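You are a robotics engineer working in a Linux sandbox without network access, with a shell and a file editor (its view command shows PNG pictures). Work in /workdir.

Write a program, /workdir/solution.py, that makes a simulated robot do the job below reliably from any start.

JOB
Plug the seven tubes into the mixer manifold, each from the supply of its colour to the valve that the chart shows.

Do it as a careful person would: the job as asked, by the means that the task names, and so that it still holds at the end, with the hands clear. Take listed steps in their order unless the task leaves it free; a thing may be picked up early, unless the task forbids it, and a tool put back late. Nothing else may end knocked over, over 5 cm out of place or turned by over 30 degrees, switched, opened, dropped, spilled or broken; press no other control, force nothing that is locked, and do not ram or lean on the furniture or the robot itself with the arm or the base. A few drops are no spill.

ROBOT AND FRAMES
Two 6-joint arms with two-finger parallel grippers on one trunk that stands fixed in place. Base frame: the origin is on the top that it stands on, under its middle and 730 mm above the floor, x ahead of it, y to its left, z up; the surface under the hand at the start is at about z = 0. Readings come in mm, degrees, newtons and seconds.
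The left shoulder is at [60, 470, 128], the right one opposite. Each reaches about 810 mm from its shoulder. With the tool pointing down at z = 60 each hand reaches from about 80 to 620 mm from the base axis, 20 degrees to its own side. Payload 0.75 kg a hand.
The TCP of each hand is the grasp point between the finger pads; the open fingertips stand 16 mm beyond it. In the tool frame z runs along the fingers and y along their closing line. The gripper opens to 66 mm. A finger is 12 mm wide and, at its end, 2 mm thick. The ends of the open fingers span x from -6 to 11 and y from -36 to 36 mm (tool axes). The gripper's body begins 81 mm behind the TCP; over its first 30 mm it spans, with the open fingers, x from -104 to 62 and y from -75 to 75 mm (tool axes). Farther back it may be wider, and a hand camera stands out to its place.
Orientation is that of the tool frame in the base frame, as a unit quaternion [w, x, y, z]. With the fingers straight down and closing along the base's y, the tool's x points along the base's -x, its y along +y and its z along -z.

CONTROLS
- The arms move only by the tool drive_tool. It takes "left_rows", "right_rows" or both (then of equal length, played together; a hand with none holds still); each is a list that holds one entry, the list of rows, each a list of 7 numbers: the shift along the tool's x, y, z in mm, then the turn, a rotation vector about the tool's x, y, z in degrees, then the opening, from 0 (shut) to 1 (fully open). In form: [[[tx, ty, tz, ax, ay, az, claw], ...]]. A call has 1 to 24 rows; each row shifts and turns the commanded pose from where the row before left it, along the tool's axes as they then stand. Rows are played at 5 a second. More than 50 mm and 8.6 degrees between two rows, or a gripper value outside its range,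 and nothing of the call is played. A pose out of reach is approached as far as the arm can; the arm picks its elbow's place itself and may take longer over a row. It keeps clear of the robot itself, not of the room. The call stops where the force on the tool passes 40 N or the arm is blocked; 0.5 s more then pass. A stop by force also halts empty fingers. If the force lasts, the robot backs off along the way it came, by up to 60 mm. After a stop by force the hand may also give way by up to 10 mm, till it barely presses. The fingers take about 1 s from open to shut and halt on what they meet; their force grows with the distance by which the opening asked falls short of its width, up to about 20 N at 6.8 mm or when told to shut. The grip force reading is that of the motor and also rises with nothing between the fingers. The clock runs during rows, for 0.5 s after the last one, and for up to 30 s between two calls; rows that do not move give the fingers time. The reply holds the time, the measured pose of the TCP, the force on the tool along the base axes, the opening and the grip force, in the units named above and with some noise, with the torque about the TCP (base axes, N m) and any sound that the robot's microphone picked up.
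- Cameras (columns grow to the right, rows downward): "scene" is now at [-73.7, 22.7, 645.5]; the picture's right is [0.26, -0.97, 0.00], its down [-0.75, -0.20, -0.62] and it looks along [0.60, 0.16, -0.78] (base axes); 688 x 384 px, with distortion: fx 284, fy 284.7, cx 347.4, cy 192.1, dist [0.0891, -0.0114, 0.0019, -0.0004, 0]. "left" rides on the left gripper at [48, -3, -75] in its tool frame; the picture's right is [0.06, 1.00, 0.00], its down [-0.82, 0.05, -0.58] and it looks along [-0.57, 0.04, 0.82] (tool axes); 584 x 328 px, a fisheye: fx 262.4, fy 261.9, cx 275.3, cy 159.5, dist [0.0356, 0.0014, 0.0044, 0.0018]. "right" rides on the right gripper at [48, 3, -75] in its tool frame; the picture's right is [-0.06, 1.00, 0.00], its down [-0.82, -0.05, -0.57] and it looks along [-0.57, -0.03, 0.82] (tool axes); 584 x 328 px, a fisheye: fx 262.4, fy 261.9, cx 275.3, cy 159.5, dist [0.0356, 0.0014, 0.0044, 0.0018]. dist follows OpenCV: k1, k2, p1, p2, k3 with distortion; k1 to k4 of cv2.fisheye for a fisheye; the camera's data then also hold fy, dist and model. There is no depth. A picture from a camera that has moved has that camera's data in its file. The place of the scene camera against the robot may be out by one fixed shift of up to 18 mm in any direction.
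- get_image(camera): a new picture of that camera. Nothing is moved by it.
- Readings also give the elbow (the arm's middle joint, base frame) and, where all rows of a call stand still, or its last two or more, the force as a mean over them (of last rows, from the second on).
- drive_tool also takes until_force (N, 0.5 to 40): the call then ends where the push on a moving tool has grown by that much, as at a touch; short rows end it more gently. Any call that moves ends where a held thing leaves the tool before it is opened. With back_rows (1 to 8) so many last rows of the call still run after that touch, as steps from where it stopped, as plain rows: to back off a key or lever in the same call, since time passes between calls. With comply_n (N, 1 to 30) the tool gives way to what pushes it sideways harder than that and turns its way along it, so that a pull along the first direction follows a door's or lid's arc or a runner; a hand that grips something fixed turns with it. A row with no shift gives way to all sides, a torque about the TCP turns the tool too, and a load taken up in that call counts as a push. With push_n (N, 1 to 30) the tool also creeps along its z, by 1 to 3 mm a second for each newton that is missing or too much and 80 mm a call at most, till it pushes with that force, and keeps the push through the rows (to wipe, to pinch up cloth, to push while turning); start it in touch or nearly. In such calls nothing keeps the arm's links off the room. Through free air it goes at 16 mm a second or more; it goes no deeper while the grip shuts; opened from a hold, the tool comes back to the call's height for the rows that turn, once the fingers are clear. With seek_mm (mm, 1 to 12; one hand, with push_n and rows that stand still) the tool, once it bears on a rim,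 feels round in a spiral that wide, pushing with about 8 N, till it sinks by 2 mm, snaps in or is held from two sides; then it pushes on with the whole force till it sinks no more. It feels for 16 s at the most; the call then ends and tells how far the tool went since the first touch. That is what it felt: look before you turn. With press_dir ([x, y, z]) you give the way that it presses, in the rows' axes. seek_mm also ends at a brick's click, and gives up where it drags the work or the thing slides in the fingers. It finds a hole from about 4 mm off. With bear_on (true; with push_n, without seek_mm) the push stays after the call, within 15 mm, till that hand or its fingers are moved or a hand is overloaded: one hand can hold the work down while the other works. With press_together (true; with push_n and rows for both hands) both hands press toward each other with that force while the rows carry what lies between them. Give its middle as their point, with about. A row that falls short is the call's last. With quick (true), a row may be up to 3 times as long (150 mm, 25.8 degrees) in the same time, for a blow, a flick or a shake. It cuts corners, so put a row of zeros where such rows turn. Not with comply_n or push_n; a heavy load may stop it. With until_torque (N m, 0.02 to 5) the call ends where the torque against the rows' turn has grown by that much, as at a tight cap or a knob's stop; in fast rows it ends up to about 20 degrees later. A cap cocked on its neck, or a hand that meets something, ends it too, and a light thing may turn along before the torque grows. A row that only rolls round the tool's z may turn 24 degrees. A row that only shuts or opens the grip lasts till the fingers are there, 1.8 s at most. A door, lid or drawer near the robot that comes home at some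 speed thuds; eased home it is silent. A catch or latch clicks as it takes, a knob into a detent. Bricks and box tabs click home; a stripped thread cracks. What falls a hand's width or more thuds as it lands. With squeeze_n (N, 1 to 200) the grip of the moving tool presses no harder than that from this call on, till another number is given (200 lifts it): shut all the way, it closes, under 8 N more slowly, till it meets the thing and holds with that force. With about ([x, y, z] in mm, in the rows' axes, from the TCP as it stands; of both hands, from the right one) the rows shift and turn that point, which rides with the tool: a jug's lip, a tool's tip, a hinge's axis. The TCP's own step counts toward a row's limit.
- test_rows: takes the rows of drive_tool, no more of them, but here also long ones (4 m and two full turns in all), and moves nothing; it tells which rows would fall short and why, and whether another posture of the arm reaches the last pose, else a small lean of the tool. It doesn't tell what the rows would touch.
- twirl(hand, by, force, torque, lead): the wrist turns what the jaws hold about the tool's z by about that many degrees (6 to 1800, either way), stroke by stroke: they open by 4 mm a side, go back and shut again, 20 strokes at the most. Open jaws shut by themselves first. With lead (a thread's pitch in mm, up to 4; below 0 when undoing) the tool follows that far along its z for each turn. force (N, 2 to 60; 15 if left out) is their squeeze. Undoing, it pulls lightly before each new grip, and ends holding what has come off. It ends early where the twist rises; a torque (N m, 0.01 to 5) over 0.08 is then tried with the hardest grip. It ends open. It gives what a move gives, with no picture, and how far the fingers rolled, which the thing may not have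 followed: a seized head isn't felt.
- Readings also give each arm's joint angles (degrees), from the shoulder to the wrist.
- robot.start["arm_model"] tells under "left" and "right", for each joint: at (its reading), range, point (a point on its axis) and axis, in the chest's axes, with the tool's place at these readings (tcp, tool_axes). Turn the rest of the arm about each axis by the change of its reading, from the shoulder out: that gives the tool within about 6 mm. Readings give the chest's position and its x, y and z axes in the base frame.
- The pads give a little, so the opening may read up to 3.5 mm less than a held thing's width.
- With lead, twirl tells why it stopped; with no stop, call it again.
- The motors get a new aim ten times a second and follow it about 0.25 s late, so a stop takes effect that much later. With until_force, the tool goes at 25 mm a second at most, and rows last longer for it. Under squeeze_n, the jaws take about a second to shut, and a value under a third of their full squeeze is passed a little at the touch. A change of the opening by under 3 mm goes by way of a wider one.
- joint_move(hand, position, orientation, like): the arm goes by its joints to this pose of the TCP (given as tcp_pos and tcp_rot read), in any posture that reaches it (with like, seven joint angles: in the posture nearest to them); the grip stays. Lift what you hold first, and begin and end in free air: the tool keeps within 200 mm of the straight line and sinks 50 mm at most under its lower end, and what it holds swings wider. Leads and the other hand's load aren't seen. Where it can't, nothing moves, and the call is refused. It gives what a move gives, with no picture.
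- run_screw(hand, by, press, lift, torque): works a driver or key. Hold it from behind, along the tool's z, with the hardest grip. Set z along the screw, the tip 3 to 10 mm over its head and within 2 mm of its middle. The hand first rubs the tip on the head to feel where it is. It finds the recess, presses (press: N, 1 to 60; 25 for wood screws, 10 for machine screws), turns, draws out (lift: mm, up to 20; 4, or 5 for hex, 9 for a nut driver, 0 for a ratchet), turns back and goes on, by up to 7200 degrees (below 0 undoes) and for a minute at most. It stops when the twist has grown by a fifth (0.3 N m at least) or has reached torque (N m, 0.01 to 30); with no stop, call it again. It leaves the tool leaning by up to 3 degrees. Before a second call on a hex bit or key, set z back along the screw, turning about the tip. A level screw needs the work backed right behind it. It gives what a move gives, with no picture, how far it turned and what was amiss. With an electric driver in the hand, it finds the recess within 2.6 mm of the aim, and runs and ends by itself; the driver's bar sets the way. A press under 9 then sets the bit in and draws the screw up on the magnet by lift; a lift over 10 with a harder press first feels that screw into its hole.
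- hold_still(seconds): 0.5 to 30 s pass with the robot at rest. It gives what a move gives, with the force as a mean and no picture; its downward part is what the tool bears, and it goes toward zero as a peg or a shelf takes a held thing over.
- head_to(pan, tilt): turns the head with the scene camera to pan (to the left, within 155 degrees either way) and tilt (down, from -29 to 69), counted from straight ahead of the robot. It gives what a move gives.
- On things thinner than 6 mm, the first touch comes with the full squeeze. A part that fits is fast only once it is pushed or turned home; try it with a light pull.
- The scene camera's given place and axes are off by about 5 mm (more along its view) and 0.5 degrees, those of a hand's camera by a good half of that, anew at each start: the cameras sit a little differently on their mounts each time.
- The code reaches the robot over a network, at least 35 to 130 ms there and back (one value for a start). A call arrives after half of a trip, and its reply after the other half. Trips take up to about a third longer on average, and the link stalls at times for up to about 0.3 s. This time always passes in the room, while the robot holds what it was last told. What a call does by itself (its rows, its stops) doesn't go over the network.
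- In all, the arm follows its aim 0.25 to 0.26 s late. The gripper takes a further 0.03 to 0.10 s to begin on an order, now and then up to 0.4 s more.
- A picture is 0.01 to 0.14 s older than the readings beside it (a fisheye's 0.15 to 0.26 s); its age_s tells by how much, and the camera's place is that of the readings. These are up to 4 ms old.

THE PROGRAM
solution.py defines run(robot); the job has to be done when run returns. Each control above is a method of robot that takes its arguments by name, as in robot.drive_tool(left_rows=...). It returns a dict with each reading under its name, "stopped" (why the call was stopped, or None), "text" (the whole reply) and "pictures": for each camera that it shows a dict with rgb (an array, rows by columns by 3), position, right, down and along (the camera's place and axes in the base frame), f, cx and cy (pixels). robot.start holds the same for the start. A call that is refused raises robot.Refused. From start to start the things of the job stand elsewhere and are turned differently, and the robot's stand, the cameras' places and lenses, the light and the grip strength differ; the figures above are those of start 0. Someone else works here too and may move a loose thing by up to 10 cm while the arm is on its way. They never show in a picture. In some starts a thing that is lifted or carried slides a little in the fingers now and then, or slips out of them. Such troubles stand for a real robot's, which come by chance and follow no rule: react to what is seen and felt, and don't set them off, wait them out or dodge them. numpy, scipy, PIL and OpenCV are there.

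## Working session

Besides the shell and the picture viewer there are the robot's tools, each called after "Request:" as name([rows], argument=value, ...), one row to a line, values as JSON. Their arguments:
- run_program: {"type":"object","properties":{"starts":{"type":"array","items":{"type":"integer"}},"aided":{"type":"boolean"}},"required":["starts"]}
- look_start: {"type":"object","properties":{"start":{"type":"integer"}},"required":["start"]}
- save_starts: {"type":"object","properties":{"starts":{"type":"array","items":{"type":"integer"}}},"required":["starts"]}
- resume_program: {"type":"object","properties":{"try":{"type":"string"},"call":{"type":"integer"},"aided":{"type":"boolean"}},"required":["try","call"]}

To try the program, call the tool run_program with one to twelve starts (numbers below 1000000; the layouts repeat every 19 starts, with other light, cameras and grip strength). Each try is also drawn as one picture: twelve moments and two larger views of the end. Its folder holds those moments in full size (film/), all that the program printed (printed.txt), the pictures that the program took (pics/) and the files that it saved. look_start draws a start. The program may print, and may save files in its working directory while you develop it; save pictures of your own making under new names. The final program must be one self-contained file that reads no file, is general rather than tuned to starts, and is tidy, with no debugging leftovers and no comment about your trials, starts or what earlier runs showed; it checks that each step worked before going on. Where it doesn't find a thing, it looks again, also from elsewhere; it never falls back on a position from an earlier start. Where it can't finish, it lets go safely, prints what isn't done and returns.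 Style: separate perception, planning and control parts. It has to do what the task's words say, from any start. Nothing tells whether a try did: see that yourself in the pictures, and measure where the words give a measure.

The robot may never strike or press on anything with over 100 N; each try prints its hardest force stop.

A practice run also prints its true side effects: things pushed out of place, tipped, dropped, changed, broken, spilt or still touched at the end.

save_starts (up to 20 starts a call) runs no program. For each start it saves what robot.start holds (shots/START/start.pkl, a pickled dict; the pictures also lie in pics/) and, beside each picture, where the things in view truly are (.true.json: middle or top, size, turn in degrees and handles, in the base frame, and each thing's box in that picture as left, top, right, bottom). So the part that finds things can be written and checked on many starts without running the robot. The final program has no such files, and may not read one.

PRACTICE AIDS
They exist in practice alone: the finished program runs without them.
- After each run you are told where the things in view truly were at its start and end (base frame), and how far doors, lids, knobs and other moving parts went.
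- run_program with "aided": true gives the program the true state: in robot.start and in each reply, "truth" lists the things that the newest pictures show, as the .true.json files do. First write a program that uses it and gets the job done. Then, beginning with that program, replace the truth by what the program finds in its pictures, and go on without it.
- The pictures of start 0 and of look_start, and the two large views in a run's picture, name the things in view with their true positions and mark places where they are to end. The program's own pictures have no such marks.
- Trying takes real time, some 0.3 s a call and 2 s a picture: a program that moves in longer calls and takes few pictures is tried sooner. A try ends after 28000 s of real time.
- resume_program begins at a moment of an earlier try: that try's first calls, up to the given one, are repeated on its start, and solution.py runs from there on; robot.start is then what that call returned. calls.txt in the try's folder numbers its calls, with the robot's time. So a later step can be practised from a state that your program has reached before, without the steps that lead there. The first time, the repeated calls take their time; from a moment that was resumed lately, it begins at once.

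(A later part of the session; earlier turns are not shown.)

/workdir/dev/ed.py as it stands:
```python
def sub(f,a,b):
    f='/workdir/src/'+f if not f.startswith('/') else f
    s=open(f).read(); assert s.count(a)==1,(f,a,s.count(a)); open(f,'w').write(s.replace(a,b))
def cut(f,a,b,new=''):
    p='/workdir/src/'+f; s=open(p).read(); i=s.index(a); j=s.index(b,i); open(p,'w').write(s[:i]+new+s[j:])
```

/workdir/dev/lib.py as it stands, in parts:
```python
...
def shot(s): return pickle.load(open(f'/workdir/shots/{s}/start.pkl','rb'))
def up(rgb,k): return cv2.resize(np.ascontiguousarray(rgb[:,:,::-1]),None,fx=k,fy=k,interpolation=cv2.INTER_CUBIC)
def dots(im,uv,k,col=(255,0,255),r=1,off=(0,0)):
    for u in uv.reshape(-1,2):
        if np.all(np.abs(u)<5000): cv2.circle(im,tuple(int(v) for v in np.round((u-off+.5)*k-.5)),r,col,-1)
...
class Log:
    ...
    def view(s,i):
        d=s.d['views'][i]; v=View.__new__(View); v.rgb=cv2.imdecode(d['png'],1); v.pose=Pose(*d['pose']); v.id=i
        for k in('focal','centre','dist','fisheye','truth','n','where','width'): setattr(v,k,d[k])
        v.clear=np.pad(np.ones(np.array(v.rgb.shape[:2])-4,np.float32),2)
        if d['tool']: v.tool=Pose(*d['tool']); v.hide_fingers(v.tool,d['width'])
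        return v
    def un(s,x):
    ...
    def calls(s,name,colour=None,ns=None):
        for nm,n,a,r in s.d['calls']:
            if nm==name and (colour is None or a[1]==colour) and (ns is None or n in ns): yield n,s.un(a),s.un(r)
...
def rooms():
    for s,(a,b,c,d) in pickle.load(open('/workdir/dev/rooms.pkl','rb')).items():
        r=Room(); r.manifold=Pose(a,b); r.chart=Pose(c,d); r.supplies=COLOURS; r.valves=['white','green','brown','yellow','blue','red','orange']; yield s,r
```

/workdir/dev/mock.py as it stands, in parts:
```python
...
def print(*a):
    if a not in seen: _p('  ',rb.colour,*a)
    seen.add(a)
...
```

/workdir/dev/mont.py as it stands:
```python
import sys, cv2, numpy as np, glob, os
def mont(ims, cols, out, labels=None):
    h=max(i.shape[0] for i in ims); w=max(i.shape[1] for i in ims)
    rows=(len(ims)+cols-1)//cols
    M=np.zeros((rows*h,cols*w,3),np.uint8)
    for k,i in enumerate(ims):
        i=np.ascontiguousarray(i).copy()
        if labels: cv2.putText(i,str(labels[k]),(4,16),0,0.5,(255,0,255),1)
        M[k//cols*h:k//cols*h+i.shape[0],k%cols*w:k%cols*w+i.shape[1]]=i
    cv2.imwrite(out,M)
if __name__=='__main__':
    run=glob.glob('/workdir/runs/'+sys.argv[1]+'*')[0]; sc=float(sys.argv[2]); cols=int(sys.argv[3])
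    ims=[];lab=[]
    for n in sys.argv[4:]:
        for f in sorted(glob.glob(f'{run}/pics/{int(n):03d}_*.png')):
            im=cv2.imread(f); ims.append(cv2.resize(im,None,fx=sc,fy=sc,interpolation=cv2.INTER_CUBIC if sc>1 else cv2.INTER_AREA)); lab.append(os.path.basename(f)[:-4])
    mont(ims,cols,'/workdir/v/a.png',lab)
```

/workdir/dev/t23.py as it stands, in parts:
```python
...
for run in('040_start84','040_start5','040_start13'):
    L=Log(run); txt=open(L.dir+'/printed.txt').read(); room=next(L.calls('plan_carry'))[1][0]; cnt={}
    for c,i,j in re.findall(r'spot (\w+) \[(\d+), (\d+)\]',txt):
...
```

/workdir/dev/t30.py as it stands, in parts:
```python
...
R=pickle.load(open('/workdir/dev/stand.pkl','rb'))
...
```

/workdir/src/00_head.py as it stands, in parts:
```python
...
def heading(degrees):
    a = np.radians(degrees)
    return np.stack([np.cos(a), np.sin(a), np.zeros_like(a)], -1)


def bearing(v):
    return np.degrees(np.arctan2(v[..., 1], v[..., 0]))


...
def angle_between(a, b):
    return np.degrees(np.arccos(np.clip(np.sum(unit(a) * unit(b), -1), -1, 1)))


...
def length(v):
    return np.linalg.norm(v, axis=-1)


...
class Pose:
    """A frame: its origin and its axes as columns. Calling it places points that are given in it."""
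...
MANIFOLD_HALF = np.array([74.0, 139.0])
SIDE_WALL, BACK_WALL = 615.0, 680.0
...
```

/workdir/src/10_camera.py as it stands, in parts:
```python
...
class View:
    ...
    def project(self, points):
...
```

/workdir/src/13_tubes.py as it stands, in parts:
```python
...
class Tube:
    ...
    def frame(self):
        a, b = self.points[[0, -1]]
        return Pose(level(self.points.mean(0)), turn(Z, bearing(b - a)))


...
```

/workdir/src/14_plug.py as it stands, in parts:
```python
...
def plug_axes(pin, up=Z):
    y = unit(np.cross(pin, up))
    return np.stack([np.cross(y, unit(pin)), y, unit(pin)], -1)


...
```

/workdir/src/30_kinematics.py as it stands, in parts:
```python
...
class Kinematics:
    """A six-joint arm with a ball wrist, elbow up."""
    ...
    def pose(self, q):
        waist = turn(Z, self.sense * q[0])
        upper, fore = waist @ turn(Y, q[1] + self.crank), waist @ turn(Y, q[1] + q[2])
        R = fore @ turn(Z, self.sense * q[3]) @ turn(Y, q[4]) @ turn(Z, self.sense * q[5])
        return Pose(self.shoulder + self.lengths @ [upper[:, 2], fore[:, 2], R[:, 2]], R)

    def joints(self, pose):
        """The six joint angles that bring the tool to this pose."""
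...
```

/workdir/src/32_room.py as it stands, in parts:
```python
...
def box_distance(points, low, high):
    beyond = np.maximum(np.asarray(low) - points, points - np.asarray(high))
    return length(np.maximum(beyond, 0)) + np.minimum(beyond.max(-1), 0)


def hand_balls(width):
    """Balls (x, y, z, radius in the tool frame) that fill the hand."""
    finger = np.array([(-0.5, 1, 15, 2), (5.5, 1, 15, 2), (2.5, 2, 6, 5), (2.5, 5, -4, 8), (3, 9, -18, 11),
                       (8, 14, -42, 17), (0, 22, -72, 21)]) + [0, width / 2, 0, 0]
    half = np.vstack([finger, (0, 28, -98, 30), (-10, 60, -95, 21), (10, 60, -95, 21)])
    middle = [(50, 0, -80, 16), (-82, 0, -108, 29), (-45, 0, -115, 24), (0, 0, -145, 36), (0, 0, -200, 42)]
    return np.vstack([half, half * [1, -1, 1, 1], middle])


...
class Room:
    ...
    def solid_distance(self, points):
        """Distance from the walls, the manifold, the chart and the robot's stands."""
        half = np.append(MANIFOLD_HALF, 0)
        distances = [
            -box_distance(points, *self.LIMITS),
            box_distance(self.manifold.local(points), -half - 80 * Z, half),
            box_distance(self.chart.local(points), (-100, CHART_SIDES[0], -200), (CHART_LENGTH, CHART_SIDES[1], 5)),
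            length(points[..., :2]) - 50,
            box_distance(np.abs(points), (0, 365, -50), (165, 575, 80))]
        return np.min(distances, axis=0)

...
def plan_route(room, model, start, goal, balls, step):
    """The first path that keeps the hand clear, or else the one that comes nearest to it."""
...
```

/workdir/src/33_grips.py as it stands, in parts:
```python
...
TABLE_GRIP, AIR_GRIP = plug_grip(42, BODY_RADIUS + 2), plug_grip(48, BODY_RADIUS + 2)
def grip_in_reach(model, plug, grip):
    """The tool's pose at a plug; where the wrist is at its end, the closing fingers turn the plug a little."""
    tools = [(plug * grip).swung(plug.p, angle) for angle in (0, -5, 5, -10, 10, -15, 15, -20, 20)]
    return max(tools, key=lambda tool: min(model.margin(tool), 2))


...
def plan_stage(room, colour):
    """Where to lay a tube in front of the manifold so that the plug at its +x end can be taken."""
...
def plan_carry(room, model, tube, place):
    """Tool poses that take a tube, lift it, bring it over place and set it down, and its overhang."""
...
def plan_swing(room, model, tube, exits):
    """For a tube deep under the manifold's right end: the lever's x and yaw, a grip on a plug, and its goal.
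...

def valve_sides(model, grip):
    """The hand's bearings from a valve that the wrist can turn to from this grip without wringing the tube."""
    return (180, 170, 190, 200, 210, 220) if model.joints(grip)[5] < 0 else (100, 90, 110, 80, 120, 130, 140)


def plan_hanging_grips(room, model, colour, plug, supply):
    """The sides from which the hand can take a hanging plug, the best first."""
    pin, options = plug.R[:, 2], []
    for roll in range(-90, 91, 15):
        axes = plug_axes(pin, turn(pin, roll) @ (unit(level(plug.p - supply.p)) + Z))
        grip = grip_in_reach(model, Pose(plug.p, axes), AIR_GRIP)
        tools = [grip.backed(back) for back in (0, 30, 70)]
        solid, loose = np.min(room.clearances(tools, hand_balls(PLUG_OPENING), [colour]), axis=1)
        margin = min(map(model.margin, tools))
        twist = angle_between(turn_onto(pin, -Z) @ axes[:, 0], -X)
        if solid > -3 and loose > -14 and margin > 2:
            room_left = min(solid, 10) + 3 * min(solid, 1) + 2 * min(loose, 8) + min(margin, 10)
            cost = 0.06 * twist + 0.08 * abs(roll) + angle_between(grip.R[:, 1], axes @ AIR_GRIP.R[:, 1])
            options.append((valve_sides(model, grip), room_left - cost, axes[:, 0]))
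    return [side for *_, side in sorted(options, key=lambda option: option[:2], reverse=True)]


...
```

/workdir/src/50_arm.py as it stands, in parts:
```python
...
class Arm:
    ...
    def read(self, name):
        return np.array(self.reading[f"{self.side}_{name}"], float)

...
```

```bash
cd /workdir && python3 - <<'E'
exec(open('dev/ed.py').read())
sub('33_grips.py','''            options.append((valve_sides(model, grip), room_left - cost, axes[:, 0]))
    return [side for *_, side in sorted(options, key=lambda option: option[:2], reverse=True)]
''','''            options.append((valve_sides(model, grip) != FROM_THE_FRONT, cost - room_left, axes[:, 0]))
    return [side for *_, side in sorted(options, key=lambda option: option[:2])]
''')
sub('33_grips.py','''def valve_sides(model, grip):''','''FROM_THE_FRONT, FROM_THE_LEFT = (180, 170, 190, 200, 210, 220), (100, 90, 110, 80, 120, 130, 140)


def valve_sides(model, grip):''')
sub('33_grips.py','''    return (180, 170, 190, 200, 210, 220) if model.joints(grip)[5] < 0 else (100, 90, 110, 80, 120, 130, 140)''','''    return FROM_THE_FRONT if model.joints(grip)[5] < 0 else FROM_THE_LEFT''')
E
nproc; cat > dev/t106.py <<'E'
exec(open('dev/lib.py').read())
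from multiprocessing import Pool
np.set_printoptions(precision=0,suppress=True)
S=shot(0);KK={s:Kinematics(S,s) for s in('left','right')}; RM=dict(rooms())
RAIL=np.array([(x,y,-95,21) for x in(-10,10) for y in (-60,60)],float)
def one(d):
    L=Log(d[5:]); out=[]; room=RM[int(d.split('start')[1])%19]
    rs=[L.un(c[2])[0] for c in L.d['calls'] if c[0]=='plan_carry'][-1:]
    if rs: room=rs[0]
    off={'left':np.zeros(6),'right':np.zeros(6)}
    for v in L.d['views']:
        if v['tool']:
            m0=[k for k in L.d['moves'] if k[1]<=v['n']][-1]; o=KK[m0[0]].joints(Pose(*v['tool']))-m0[3]
            if np.abs(o).max()<10: off[m0[0]]=o
    last=-99
    for m in L.d['moves']:
        T=KK[m[0]].pose(m[3]+off[m[0]]); c=T(RAIL[:,:3]); s=np.minimum(room.solid_distance(c),c[:,2])-21
        if s.min()<6:
            if m[1]-last>15 or length(m[7])>20: out.append((m[0][0],m[1],'gap %.0f'%s.min(),c[s.argmin()],'tcp',T.p,'F',m[7]))
            last=m[1]
    return d,out
with Pool(os.cpu_count()) as P:
    for d,out in P.map(one,[d for d in sorted(glob.glob('runs/05[4-7]*')+glob.glob('runs/06[234]*')) if os.path.exists(d+'/log.pkl')]):
        for o in out[:4]: print(d[5:],*o)
E
python3 dev/t106.py | head -60
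```

```text
2multiprocessing.pool.RemoteTraceback: 
"""
Traceback (most recent call last):
  File "/workdir/dev/t106.py", line 7, in one
    L=Log(d[5:]); out=[]; room=RM[int(d.split('start')[1])%19]
                               ~~^^^^^^^^^^^^^^^^^^^^^^^^^^^^^
KeyError: 3
"""

The above exception was the direct cause of the following exception:

Traceback (most recent call last):
  File "/workdir/dev/t106.py", line 23, in <module>
    for d,out in P.map(one,[d for d in sorted(glob.glob('runs/05[4-7]*')+glob.glob('runs/06[234]*')) if os.path.exists(d+'/log.pkl')]):
                 ~~~~~^^^^^^^^^^^^^^^^^^^^^^^^^^^^^^^^^^^^^^^^^^^^^^^^^^^^^^^^^^^^^^^^^^^^^^^^^^^^^^^^^^^^^^^^^^^^^^^^^^^^^^^^^^^^^^^^
KeyError: 3
```

```bash
cd /workdir && cat > dev/t107.py <<'E'
exec(open('dev/lib.py').read())
from multiprocessing import Pool
np.set_printoptions(precision=0,suppress=True)
S=shot(0);KK={s:Kinematics(S,s) for s in('left','right')}; K=KK['left']; RM=dict(rooms())
NEWB=hand_balls
def OLDB(w):
    b=NEWB(w); return b[b[:,2]!=-95]
def both(f):
    global hand_balls
    r=[]
    for hand_balls in (OLDB,NEWB):
        try: r.append(f())
        except Setback: r.append(None)
    return r
def one(d):
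    L=Log(d[5:]); out=[]; room=RM[int(d.split('start')[1])%19]; n=ch=0
    for side,k in KK.items():
      M=[m for m in L.d['moves'] if m[0]==side]
      for a,b in zip(M,M[1:]):
        A,B=k.pose(a[4]),k.pose(b[4])
        if b[6].any() or length(A.p-B.p)<60 or 11<b[9]<17: continue
        n+=1
        o,p=both(lambda: plan_route(room,k,A,B,hand_balls(b[9]),30))
        if o and not p: out.append(('NOWAY',side,b[1],a[4],b[4]))
        elif o and len(p)!=len(o): ch+=1
    for n_,a,r in L.calls('plan_carry'):
        k=min(KK.values(),key=lambda k:length(k.shoulder-a[2].frame.p))
        o,p=both(lambda: plan_carry(a[0],k,*a[2:]))
        if not(o and p) or not np.allclose(o[0][0].p,p[0][0].p): out.append(('carry',n_,a[2].colour,o and (o[0][0].p,o[0][0].R[:,2]*10),p and (p[0][0].p,p[0][0].R[:,2]*10)))
        o,p=both(lambda: plan_stage(a[0],a[2].colour))
        if not np.allclose(o.p,p.p): out.append(('stage',n_,o.p,p.p))
    for n_,a,r in L.calls('plan_swing'):
        o,p=both(lambda: plan_swing(a[0],K,*a[2:]))
        if not(o and p) or not np.allclose(o[1].p,p[1].p): out.append(('swing',n_,a[2].colour,o and (o[1].p,o[1].R[:,2]*10),p and (p[1].p,p[1].R[:,2]*10)))
    for n_,a,r in L.calls('plan_hanging_grip'):
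        o,p=both(lambda: plan_hanging_grips(a[0],K,*a[2:]))
        if not(o and p) or not np.allclose(o[0],p[0]):
            f=lambda s: s and K.joints(grip_in_reach(K,Pose(a[3].p,plug_axes(a[3].R[:,2],s[0])),AIR_GRIP))
            out.append(('grip',n_,a[2],'az %.0f'%(bearing(a[3].p-a[4].p)%360),f(o),f(p)))
    return d,n,ch,out
with Pool(os.cpu_count()) as P:
    for d,n,ch,out in P.imap(one,[d for d in sorted(glob.glob('runs/054*')+glob.glob('runs/06[2345]*')) if os.path.exists(d+'/log.pkl')]):
        print(d[5:],n,ch,flush=True)
        for o in out[:7]: print('    ',*o)
E
time timeout 560 python3 dev/t107.py
```

```text
054_start0 106 0
     carry 41 red (array([542., 448.,  17.]), array([  0.,   0., -10.])) (array([531., 446.,  17.]), array([  0.,   0., -10.]))
054_start1 146 0
     carry 41 red (array([303., 492.,  17.]), array([  0.,   0., -10.])) (array([299., 494.,  17.]), array([  0.,   0., -10.]))
     carry 379 green (array([323.,  -7.,  17.]), array([  0.,   0., -10.])) (array([313., -12.,  17.]), array([  0.,   0., -10.]))
     carry 516 yellow (array([323., 472.,  17.]), array([  0.,   0., -10.])) (array([326., 476.,  17.]), array([  0.,   0., -10.]))multiprocessing.pool.RemoteTraceback: 
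"""
Traceback (most recent call last):
  File "/workdir/dev/t107.py", line 33, in one
    o,p=both(lambda: plan_swing(a[0],K,*a[2:]))
        ~~~~^^^^^^^^^^^^^^^^^^^^^^^^^^^^^^^^^^^
  File "/workdir/dev/t107.py", line 12, in both
    try: r.append(f())
                  ~^^
  File "/workdir/dev/t107.py", line 33, in <lambda>
    o,p=both(lambda: plan_swing(a[0],K,*a[2:]))
                     ~~~~~~~~~~^^^^^^^^^^^^^^^
TypeError: plan_swing() missing 1 required positional argument: 'exits'
"""

The above exception was the direct cause of the following exception:

Traceback (most recent call last):
  File "/workdir/dev/t107.py", line 42, in <module>
    for d,n,ch,out in P.imap(one,[d for d in sorted(glob.glob('runs/054*')+glob.glob('runs/06[2345]*')) if os.path.exists(d+'/log.pkl')]):
                      ~~~~~~^^^^^^^^^^^^^^^^^^^^^^^^^^^^^^^^^^^^^^^^^^^^^^^^^^^^^^^^^^^^^^^^^^^^^^^^^^^^^^^^^^^^^^^^^^^^^^^^^^^^^^^^^^^^^
TypeError: plan_swing() missing 1 required positional argument: 'exits'

real	0m10.865s
user	0m20.976s
sys	0m0.332s
```

```bash
cd /workdir && python3 - <<'E'
s=open('dev/t106.py').read()
s=s.replace("; room=RM[int(d.split('start')[1])%19]","").replace("    if rs: room=rs[0]\n","    if not rs: return d,[]\n    room=rs[0]\n"); open('dev/t106.py','w').write(s)
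s=open('dev/t107.py').read()
s=s.replace("room=RM[int(d.split('start')[1])%19]","room=next(L.calls('plan_carry'))[1][0]").replace("    for n_,a,r in L.calls('plan_swing'):\n","    for n_,a,r in L.calls('plan_swing'):\n        if len(a)<4: continue\n")
s=s.replace("if not(o and p) or not np.allclose(o[0][0].p,p[0][0].p):","if not(o and p) or length(o[0][0].p-p[0][0].p)>14 or angle_between(o[0][0].R[:,2],p[0][0].R[:,2])>3 or angle_between(o[0][0].R[:,0],p[0][0].R[:,0])>30:")
open('dev/t107.py','w').write(s)
E
python3 dev/t106.py | head -50; time timeout 500 python3 dev/t107.py
```

```text
054_start17 l 52 gap 6 [573. 397. 119.] tcp [524. 433.  24.] F [0. 0. 1.]
054_start17 l 92 gap -5 [478. 599. 273.] tcp [504. 534. 184.] F [ 2.  0. -2.]
054_start17 l 803 gap 2 [475. 592. 166.] tcp [479. 531.  72.] F [-4. -0.  1.]
054_start5 l 98 gap 5 [ 56.  51. 340.] tcp [117.  60. 246.] F [ 1. -5.  1.]
054_start5 l 422 gap 5 [ 71.  25. 157.] tcp [133.  58.  68.] F [ 0.  0. -3.]
054_start7 l 106 gap -1 [ 49.  50. 317.] tcp [130.  38. 240.] F [ 0. -6.  2.]
055_start11 r 612 gap -16 [ 561. -465.  255.] tcp [ 633. -422.  179.] F [-7. -0.  1.]
055_start11 r 743 gap -0 [ 534. -449.  218.] tcp [ 624. -399.  174.] F [-5. -1.  1.]
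055_start13 r 649 gap -29 [ 513. -478.  274.] tcp [ 534. -406.  190.] F [7. 2. 1.]
055_start13 r 666 gap -10 [ 543. -459.  240.] tcp [ 614. -417.  164.] F [-4. -0. -0.]
055_start13 r 779 gap -9 [ 543. -458.  220.] tcp [ 633. -409.  175.] F [-6. -1.  0.]
055_start13 r 831 gap 3 [ 535. -446.  218.] tcp [ 624. -393.  173.] F [-6. -2.  1.]
055_start9 r 594 gap -10 [ 530. -459.  227.] tcp [ 622. -410.  183.] F [-2. -0. -0.]
056_start9 l 784 gap 4 [279. 283.  58.] tcp [290. 396.  59.] F [-1. -1.  2.]
056_start9 l 785 gap 3 [278. 284.  57.] tcp [291. 396.  57.] F [-10.  -2.  25.]
056_start9 l 786 gap 3 [279. 284.  57.] tcp [291. 396.  57.] F [-8. -4. 24.]
062_start7608 l 85 gap 4 [530.  94. 104.] tcp [450. 131.  33.] F [ 8. -6. -2.]
062_start7627 l 87 gap 5 [526. 100. 103.] tcp [446. 135.  32.] F [ 7. -5. -2.]
063_start25 l 46 gap 6 [319. 588. 131.] tcp [301. 528.  37.] F [ 1. -0.  2.]
063_start25 l 646 gap 6 [572. 346. 104.] tcp [480. 305.  53.] F [ 1. -0. 12.]
063_start7608 l 573 gap 6 [424. 588. 129.] tcp [424. 526.  35.] F [2. 0. 2.]
064_start25 l 46 gap 5 [319. 589. 130.] tcp [301. 529.  36.] F [ 0. -0.  2.]
054_start0 106 0
     carry 41 red (array([542., 448.,  17.]), array([  0.,   0., -10.])) (array([531., 446.,  17.]), array([  0.,   0., -10.]))
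054_start1 146 0
     carry 41 red (array([303., 492.,  17.]), array([  0.,   0., -10.])) (array([299., 494.,  17.]), array([  0.,   0., -10.]))
     carry 379 green (array([323.,  -7.,  17.]), array([  0.,   0., -10.])) (array([313., -12.,  17.]), array([  0.,   0., -10.]))
     carry 516 yellow (array([323., 472.,  17.]), array([  0.,   0., -10.])) (array([326., 476.,  17.]), array([  0.,   0., -10.]))
054_start11 236 0
     carry 41 red (array([318., 504.,  17.]), array([  0.,   0., -10.])) (array([323., 503.,  17.]), array([  0.,   0., -10.]))
054_start17 148 2
     carry 47 orange (array([523., 432.,  22.]), array([  0.,   0., -10.])) (array([524., 433.,  24.]), array([  2.,   2., -10.]))
     carry 76 brown (array([551., 452.,  19.]), array([  3.,  -1., -10.])) (array([551., 448.,  22.]), array([ 5.,  1., -8.]))
     carry 279 orange (array([352., 395.,  17.]), array([  0.,   0., -10.])) (array([357., 396.,  17.]), array([  0.,   0., -10.]))
     carry 802 brown (array([478., 535.,  17.]), array([  0.,   0., -10.])) (array([478., 531.,  18.]), array([  0.,   2., -10.]))
054_start2 199 1
     carry 64 red (array([448., 495.,  17.]), array([  0.,   0., -10.])) (array([443., 493.,  17.]), array([  0.,   0., -10.]))
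     carry 753 white (array([180., 277.,  17.]), array([ -3.,  -0., -10.])) (array([193., 278.,  22.]), array([  0.,   0., -10.]))
     carry 772 white (array([184., 279.,  17.]), array([ -3.,  -1., -10.])) (array([197., 280.,  23.]), array([  0.,   0., -10.]))
     carry 790 white (array([241., 292.,  34.]), array([  0.,   0., -10.])) (array([236., 291.,  34.]), array([  0.,   0., -10.]))
     carry 1084 white (array([116., 168.,  19.]), array([  0.,   0., -10.])) (array([121., 168.,  19.]), array([  0.,   0., -10.]))
     carry 1106 white (array([113., 167.,  17.]), array([  0.,   0., -10.])) (array([118., 167.,  17.]), array([  0.,   0., -10.]))
054_start5 239 1
     carry 351 green (array([231.,   0.,  17.]), array([  0.,   0., -10.])) (array([233.,   1.,  18.]), array([  3.,   0., -10.]))
     carry 494 green (array([155., 115.,  17.]), array([  0.,   0., -10.])) (array([149.,  99.,  17.]), array([  0.,   0., -10.]))
     carry 543 yellow (array([162., 173.,  17.]), array([  0.,   0., -10.])) (array([158., 175.,  18.]), array([  2.,  -1., -10.]))
     carry 811 brown (array([207., 358.,  18.]), array([ -2.,  -1., -10.])) (array([228., 367.,  17.]), array([ -2.,  -1., -10.]))
     carry 1002 green (array([133., 128.,  17.]), array([  0.,   0., -10.])) (array([131., 124.,  17.]), array([  0.,   0., -10.]))
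054_start7 145 0
     carry 363 orange (array([459., 382.,  17.]), array([  0.,   0., -10.])) (array([464., 384.,  17.]), array([  0.,   0., -10.]))
     carry 629 yellow (array([326., 437.,  17.]), array([  0.,   0., -10.])) (array([321., 434.,  17.]), array([  0.,   0., -10.]))
     carry 827 brown (array([300., 384.,  21.]), array([  0.,   0., -10.])) (array([295., 382.,  21.]), array([  0.,   0., -10.]))
054_start9 217 0
     carry 1064 white (array([235.,  24.,  17.]), array([  0.,   0., -10.])) (array([231.,  26.,  18.]), array([  2.,  -1., -10.]))
     carry 1359 white (array([165., 172.,  21.]), array([  0.,   0., -10.])) (array([163., 167.,  21.]), array([  0.,   0., -10.]))
     carry 1668 white (array([155., 158.,  17.]), array([  0.,   0., -10.])) (array([157., 163.,  17.]), array([  0.,   0., -10.]))
062_start205512 49 0
062_start7608 28 0
     swing 81 green (array([444., 130.,  20.]), array([-3.,  0., -9.])) (array([441., 133.,  18.]), array([ -2.,  -2., -10.]))
062_start7627 28 0
     swing 83 green (array([440., 135.,  20.]), array([-3., -0., -9.])) (array([437., 132.,  20.]), array([-3., -0., -9.]))
062_start7646 29 0
062_start7665 28 0
062_start7684 28 0
     swing 79 green (array([445., 131.,  20.]), array([-3.,  0., -9.])) (array([442., 128.,  20.]), array([-3.,  0., -9.]))
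062_start7703 26 0
062_start7722 39 0
063_start21 100 1
     carry 42 brown (array([295., 379.,  39.]), array([  0.,   0., -10.])) (array([281., 412.,  32.]), array([  0.,   0., -10.]))
063_start25 89 1
     carry 43 red (array([301., 530.,  17.]), array([  0.,   0., -10.])) (array([305., 528.,  17.]), array([ -2.,   1., -10.]))
063_start28 104 0
063_start33 109 0
     carry 167 red (array([307., 406.,  17.]), array([  0.,   0., -10.])) (array([303., 404.,  17.]), array([  0.,   0., -10.]))
063_start57000 93 0
     carry 43 red (array([542., 448.,  17.]), array([  0.,   0., -10.])) (array([537., 447.,  17.]), array([  0.,   0., -10.]))
063_start7608 126 0
     carry 570 yellow (array([424., 528.,  17.]), array([  0.,   0., -10.])) (array([420., 524.,  18.]), array([ -0.,   2., -10.]))
064_start18 94 0
     carry 610 brown (array([331., 358.,  17.]), array([  0.,   0., -10.])) (array([347., 363.,  17.]), array([  0.,   0., -10.]))
064_start24 104 1
     carry 311 green (array([237.,   3.,  17.]), array([  0.,   0., -10.])) (array([232.,   2.,  18.]), array([  3.,   0., -10.]))
     carry 567 brown (array([207., 358.,  18.]), array([ -2.,  -1., -10.])) (array([233., 370.,  17.]), array([ -2.,  -1., -10.]))
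     grip 645 brown az 156 [ 67.  20. 126. -16.  95. -60.] [ 72.   4. 136. -20.  80. -79.]
064_start25 86 1
     carry 43 red (array([301., 531.,  17.]), array([  0.,   0., -10.])) (array([305., 529.,  17.]), array([ -2.,   1., -10.]))
     carry 407 yellow (array([316., 482.,  17.]), array([  0.,   0., -10.])) (array([312., 480.,  17.]), array([  0.,   0., -10.]))
064_start28 102 0
064_start4 125 0
     carry 456 yellow (array([317., 474.,  17.]), array([  0.,   0., -10.])) (array([313., 471.,  17.]), array([  0.,   0., -10.]))
     carry 640 brown (array([310., 453.,  17.]), array([  0.,   0., -10.])) (array([306., 455.,  17.]), array([  0.,   0., -10.]))
     grip 936 brown az 142 [ 56.   3. 141. -48.  68. -44.] [ 58.  -4. 149. -56.  61. -49.]
064_start57000 97 0
     carry 43 red (array([545., 449.,  17.]), array([  0.,   0., -10.])) (array([534., 447.,  17.]), array([  0.,   0., -10.]))
     carry 571 brown (array([451., 403.,  17.]), array([  0.,   0., -10.])) (array([456., 404.,  17.]), array([  0.,   0., -10.]))
065_start24 119 1
     carry 720 brown (array([211., 361.,  18.]), array([ -2.,  -1., -10.])) (array([232., 370.,  17.]), array([ -2.,  -1., -10.]))
     grip 777 brown az 153 [ 67.  20. 128. -18.  93. -61.] [ 17. -27. 155.  23.  58. 133.]
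065_start25 138 1
     carry 43 red (array([300., 530.,  17.]), array([  0.,   0., -10.])) (array([304., 529.,  17.]), array([ -2.,   1., -10.]))
     carry 533 yellow (array([312., 478.,  17.]), array([  0.,   0., -10.])) (array([316., 480.,  17.]), array([  0.,   0., -10.]))
     grip 818 white az 170 [] []
065_start28 300 0
     grip 744 white az 111 [ 53.  12. 142. -64.  68. -74.] [  7.  -6. 137.  12.  45. 110.]
     grip 1063 white az 114 [ 54.  10. 143. -62.  66. -69.] [  5.  -9. 141.  19.  42. 104.]
     grip 1110 white az 114 [ 54.  11. 142. -61.  66. -70.] [  5.  -8. 141.  19.  42. 105.]
     grip 1166 white az 114 [ 54.  11. 142. -62.  67. -70.] [  5.  -8. 140.  18.  42. 107.]
     grip 1223 white az 114 [ 54.  11. 142. -61.  67. -71.] [  5.  -8. 140.  19.  42. 106.]
     grip 1263 white az 114 [ 54.  11. 142. -61.  66. -70.] [  4.  -8. 141.  20.  42. 105.]
     grip 1295 white az 114 [ 54.  11. 142. -62.  67. -70.] [  6.  -9. 140.  17.  42. 107.]
065_start57000 120 0
     carry 43 red (array([542., 447.,  17.]), array([  0.,   0., -10.])) (array([537., 447.,  17.]), array([  0.,   0., -10.]))
     carry 752 brown (array([456., 403.,  17.]), array([  0.,   0., -10.])) (array([451., 402.,  17.]), array([  0.,   0., -10.]))
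real	1m17.687s
user	2m30.156s
sys	0m0.998s
```

```bash
cd /workdir && cat > dev/t108.py <<'E'
exec(open('dev/lib.py').read())
L=Log('065_start28')
i=[i for i,d in enumerate(L.d['views']) if d['tool'] is None and d['n']>700][0]
v=L.view(i); S=np.array([60.,470,0]); c=np.round(v.project(S+[20,-20,40])).astype(int); k=5; h=80
im=up((255*(cv2.getRectSubPix(v.rgb,(2*h+1,2*h+1),tuple(map(float,c)))/255.)**0.45).astype(np.uint8),k); a=im.copy()
ang=np.arange(0,360,6)
dots(im,v.project(S+70*heading(ang)+80*Z),k,(0,0,255),2,c-h)
dots(im,v.project(S+80*heading(ang)+20*Z),k,(0,255,255),2,c-h)
dots(im,v.project(S+110*heading(ang)+20*Z),k,(0,255,0),2,c-h)
dots(im,v.project(S+110*heading(ang)+0*Z),k,(255,0,0),2,c-h)
cv2.imwrite('v/a.png',np.hstack([a,im]))
E
python3 dev/t108.py
```

```text
(no output)
```

View /workdir/v/a.png

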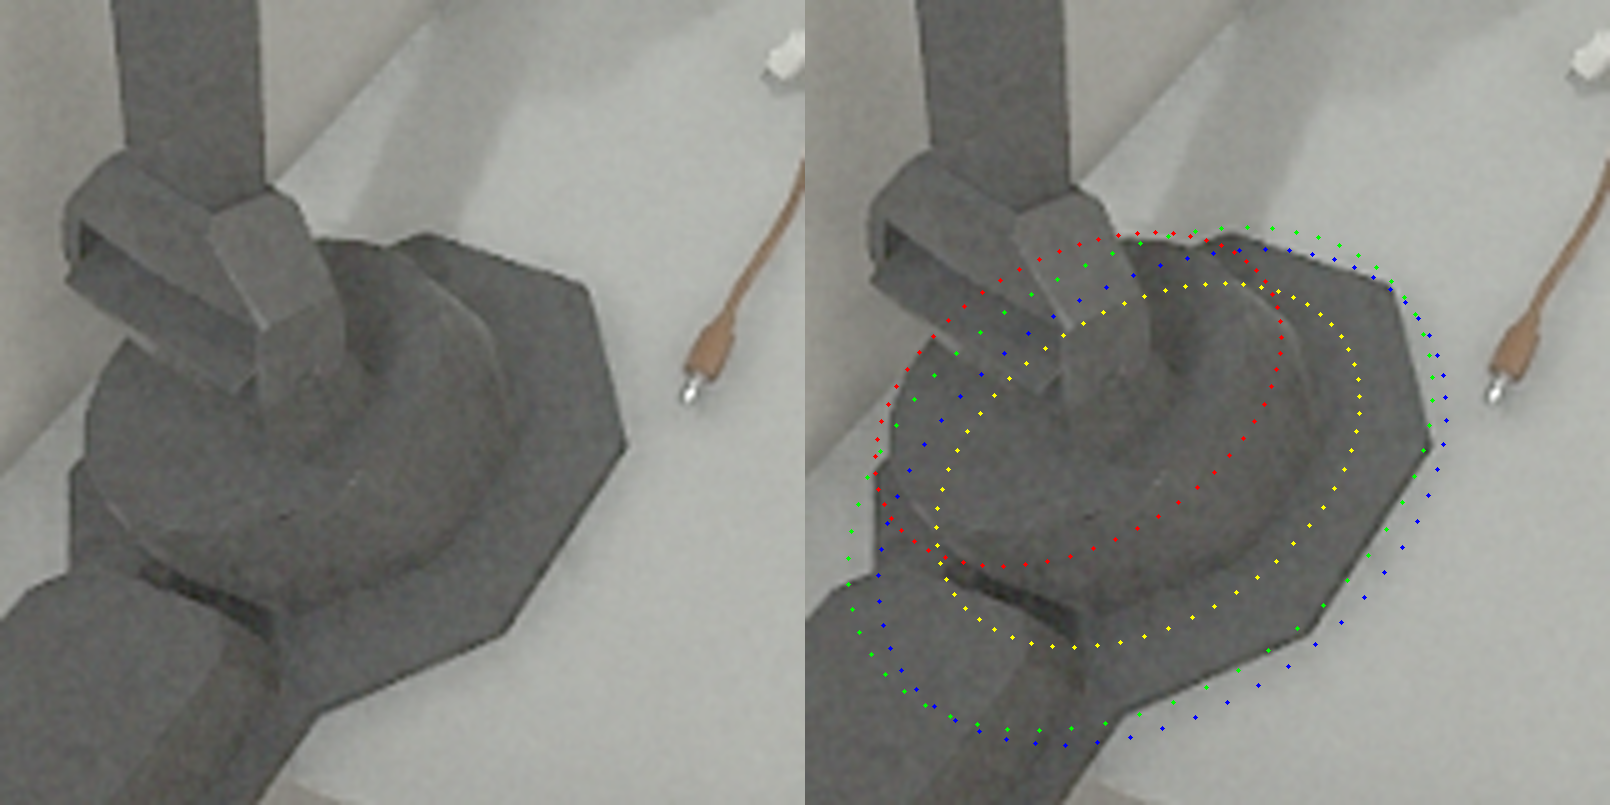

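```bash
cd /workdir && sed -n 112,146p src/00_head.py && python3 - <<'E'
exec(open('dev/ed.py').read())
sub('32_room.py','(-10, 60, -95, 21), (10, 60, -95, 21)','(-13, 60, -93, 23), (13, 60, -93, 23)')
sub('32_room.py','''        half = np.append(MANIFOLD_HALF, 0)
''','''        half = np.append(MANIFOLD_HALF, 0)
        from_stand = np.abs(points) - ARM_STAND
''')
sub('32_room.py','''            box_distance(np.abs(points), (0, 365, -50), (165, 575, 80))]''','''            box_distance(from_stand, -105, (105, 105, 20)),
            np.maximum(length(from_stand[..., :2]) - 100, from_stand[..., 2] - 100)]''')
E
grep -n "SIDE_WALL" src/00_head.py
```

```text
# ======================================================================================
# The things of the job
# ======================================================================================

# Manifold frame: origin in the middle of its top, x from the valves to the supplies.
SUPPLY, VALVE = 0, 1
SOCKETS = np.array([[[x, 38.0 * (3 - i), 0.0] for i in range(7)] for x in (36.0, -36.0)])
RING_RADIUS, HOLE_RADIUS = 14.1, 4.2
MANIFOLD_HEIGHT = 32.0
MANIFOLD_HALF = np.array([74.0, 139.0])

SIDE_WALL, BACK_WALL = 615.0, 680.0

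# A finger as its camera sees it, in the tool frame, with y counted from the pad.
FINGER_OUTLINE = [(7.5, 0, 17), (17, 24, -33), (24, 27, -42), (24, 60, -72), (-9, 0, -72), (-7, 0, -25),
                  (-2.5, 0, 17)]
FINGERTIP = np.array([2.5, 0.0, 17.0])
LOWER_TIP = FINGERTIP - 36 * Y

# Chart frame: origin on the table under the fourth disc, x up the sheet.
DISCS = np.array([[[x, 51.0 * (3 - i), 0.0] for i in range(7)] for x in (221.0, 86.0)])
CHART_SLOPE, CHART_LENGTH, CHART_SIDES = 59.0, 310.0, (-186.0, 233.0)

# Colours relative to the grey of the table.
PAINTS = {"brown": (0.63, 0.39, 0.27), "white": (1.27, 1.27, 1.25), "yellow": (1.25, 1.03, 0.22),
          "green": (0.40, 0.92, 0.48), "orange": (1.30, 0.65, 0.20), "blue": (0.28, 0.58, 1.10),
          "red": (1.15, 0.28, 0.26)}
COLOURS = list(PAINTS)

# A plug's frame: origin in the middle of its eight-sided body, z toward the pin, y across flats.
BODY_HALF, BODY_RADIUS, PIN_TIP, SLEEVE_END = 11.0, 7.5, 25.0, -19.0
TUBE_RADIUS, PLUG_SPACING = 3.0, 238.0
TUBE_OPENING, PLUG_OPENING = 20.0, 28.0
125:SIDE_WALL, BACK_WALL = 615.0, 680.0
```

```bash
cd /workdir && python3 - <<'E'
exec(open('dev/ed.py').read())
sub('00_head.py','SIDE_WALL, BACK_WALL = 615.0, 680.0\n','SIDE_WALL, BACK_WALL = 615.0, 680.0\nARM_STAND = np.array([60.0, 470.0, 0.0])\n')
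E
grep -h "find_hanging_plug az" runs/05[4-7]*/printed.txt runs/06*/printed.txt | awk '{print int($7/10)*10, int($9/20)*20}' | sort -n | uniq -c | awk '{printf "%s(d%s,z%s) ",$1,$2,$3}'; echo; for f in runs/05[4-7]*/printed.txt runs/06*/printed.txt; do awk -v f=$f '/find_hanging_plug az/ {if ($7<125 || $9>148) {p=5; print f}} p>0 {if ($0 !~ /^Setback/) print "    " substr($0,1,170); p--}' $f; done | head -70
```

```text
1(d10,z200) 1(d30,z280) 1(d40,z100) 1(d40,z140) 1(d70,z140) 1(d70,z180) 1(d70,z200) 1(d100,z120) 1(d110,z20) 1(d110,z60) 1(d120,z40) 1(d120,z80) 1(d130,z0) 3(d130,z20) 1(d130,z60) 2(d140,z100) 3(d140,z20) 1(d140,z40) 3(d150,z100) 10(d150,z120) 2(d150,z140) 1(d150,z180) 4(d150,z20) 20(d150,z40) 3(d160,z100) 4(d160,z120) 79(d160,z20) 170(d160,z40) 2(d160,z60) 5(d160,z80) 1(d170,z100) 3(d170,z40) 
runs/065_start25/printed.txt
    [253 445] find_hanging_plug az 135 dist 102 z 126 off [ 36.6 -19.5 -35.4] [69, 70] 
    [256 449] refit_plug [69, 70, 71] blue moved [ 6.6 -4.8  7.8] 
    [256 449] SETBACK ['attempt', 'plug_next_end', 'plug_valve', 'hover'] the blue plug has moved [  52.7   30.7    0.    61.8  -18.4  107.1 -156.6]
    [264 468] hole_contrasts 0.43
runs/065_start25/printed.txt
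    [362 619] find_hanging_plug az 132 dist 118 z 61 off [-26.2 -10.7  24.3] [97, 98] err [ 26.1 -36.9  17.3] tilt 40/46
    [365 624] refit_plug [97, 98, 99] orange moved [-5.6  4.7 -5.3] err [ 20.4 -31.9  12.1] tilt 44/46
    [368 631] SETBACK ['attempt', 'plug_next_end', 'plug_valve', 'take_plug'] the fingers missed the orange plug [ 30.5  11.5   0.  108.1  13.7  58.  168.2]
    [377 648] hole_contrasts 0.44
runs/065_start25/printed.txt
    [734 1292] find_hanging_plug az 135 dist 111 z 35 off [ -5.6 -26.9  32.3] [184, 185] err [ 41.3 -35.3   2.8] tilt 13/36
    [738 1308] refit_plug [184, 185, 186] white moved [-0.9 -0.1 -0. ] err [ 40.4 -35.4   2.8] tilt 13/36
    [741 1315] SETBACK ['attempt', 'plug_next_end', 'plug_valve', 'take_plug'] the fingers missed the white plug [ 40.7   3.1   0.  140.1 -76.2  37.4 -36.6]
    [751 1334] hole_contrasts 0.35
runs/065_start25/printed.txt
    [760 1344] find_hanging_plug az 187 dist 79 z 156 off [ 7.7 34.9 13.6] [193, 194] err [-78.  -10.  112.8] tilt 10/0
    [763 1352] refit_plug [193, 194, 195] white moved [0.1 0.  0.5] err [-77.8 -10.1 113.3] tilt 10/0
    [763 1352] SETBACK ['attempt', 'plug_next_end', 'plug_valve', 'hover'] the white plug has moved [ 58.1  -1.9   0.  110.6 -43.4  72.8 -67.3]
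    [771 1371] hole_contrasts 0.37
runs/065_start25/printed.txt
    [793 1408] find_hanging_plug az 197 dist 71 z 191 off [ 29.3  23.1 -37.5] [208, 209] err [-67.1 -21.4 153.7] tilt 158/0
    [796 1420] refit_plug [208, 209, 210] white moved [ 0.3  2.1 -5.9] err [-66.8 -19.4 147.9] tilt 158/0
    [799 1426] SETBACK ['attempt', 'plug_next_end', 'plug_valve', 'take_plug'] the fingers missed the white plug [   4.7   23.6    0.   127.2  115.3  102.2 -153.2]
    [809 1447] hole_contrasts 0.37
runs/065_start25/printed.txt
    [818 1457] find_hanging_plug az 170 dist 74 z 206 off [-26.   28.3 -13.5] [217, 218] err [-72.7  12.8 168.9] tilt 167/0
    [818 1457] SETBACK ['connect', 'attempt', 'plug_next_end', 'plug_valve'] the free white plug is out of reach [  32.6   -7.2    0.    88.2    5.1   79.9 -128.1]
    [825 1477] hole_contrasts 0.37
    [825 1477] hole_contrasts 0.48
runs/065_start28/printed.txt
    [771 1316] find_hanging_plug az 284 dist 48 z 154 off [-40.7  41.7 -30.7] [199, 200] err [ 11.9 -48.2 113. ] tilt 80/1
    [774 1323] refit_plug [199, 200, 201] white moved [-0.7  0.   4.7] err [ 10.6 -48.7 117.5] tilt 76/1
    [777 1330] SETBACK ['attempt', 'plug_next_end', 'plug_valve', 'take_plug'] the fingers missed the white plug [ 26.8   0.9   0.  106.1  28.5  54.3 -35.3]
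    [786 1345] hole_contrasts 0.73
runs/065_start28/printed.txt
    [1090 1905] find_hanging_plug az 302 dist 153 z 189 off [ 34.5 -33.8  -3.2] [293, 294] err [  79.8 -134.6  147.4] tilt 75/2
    [1093 1913] refit_plug [293, 294, 295] white moved [ 0.6 -0.2 -1. ] err [  80.4 -134.8  146.4] tilt 76/2
    [1093 1913] SETBACK ['attempt', 'plug_next_end', 'plug_valve', 'hover'] the white plug has moved [ 31.3  17.6   0.   71.6  21.1  71.3 -34.6]
    [1100 1927] hole_contrasts 0.71
runs/065_start28/printed.txt
    [1322 2344] find_hanging_plug az 14 dist 44 z 102 off [-34.4  13.    0.7] [372, 373] err [42.3  9.9 58.4] tilt 30/2
    [1325 2355] refit_plug [372, 373, 374] white moved [ 0.3  0.1 -2.9] err [42.7 10.1 55.6] tilt 31/2
    [1328 2361] SETBACK ['attempt', 'plug_next_end', 'plug_valve', 'take_plug'] the fingers missed the white plug [21.6 25.3  0.  80.1 15.8 88.6 61.7]
    [1337 2376] hole_contrasts 0.7
runs/065_start28/printed.txt
    [1368 2434] find_hanging_plug az 165 dist 16 z 217 off [ 10.6  34.2 -48.3] [388, 389] err [-16.2   2.1 179.4] tilt 175/2
    [1368 2434] SETBACK ['connect', 'attempt', 'plug_next_end', 'plug_valve'] the free white plug is out of reach [  45.   -10.     0.    79.   -10.4   87.1 -130.3]
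    [1376 2454] hole_contrasts 0.71
    [1376 2454] hole_contrasts 0.81
runs/065_start28/printed.txt
    [1385 2468] find_hanging_plug az 197 dist 31 z 297 off [-23.5  36.8  35.5] [396, 397] err [-31.4 -11.8 258.7] tilt 158/2
    [1389 2482] refit_plug [396, 397, 398] white moved [ 0.  0. -0.] err [-31.4 -11.8 258.7] tilt 158/2
    [1389 2482] SETBACK ['attempt', 'plug_next_end', 'plug_valve', 'hover'] the white plug has moved [   0.4   14.3    0.   124.1  106.9  114.  -154.8]
    [1397 2504] hole_contrasts 0.71
runs/065_start28/printed.txt
    [1429 2569] find_hanging_plug az 122 dist 121 z 81 off [  9.2 -25.2  34.4] [414, 415] err [ -7.6 -38.2  46.1] tilt 16/23
    [1433 2586] refit_plug [414, 415, 416] white moved [0.3 0.6 0.6] err [ -7.3 -37.7  46.8] tilt 15/23
    [1433 2586] SETBACK ['attempt', 'plug_next_end', 'plug_valve', 'hover'] the white plug has moved [ 57.4 -11.3   0.  135.7 -41.5  67.7 -86.4]
    [1441 2605] hole_contrasts 0.71
```

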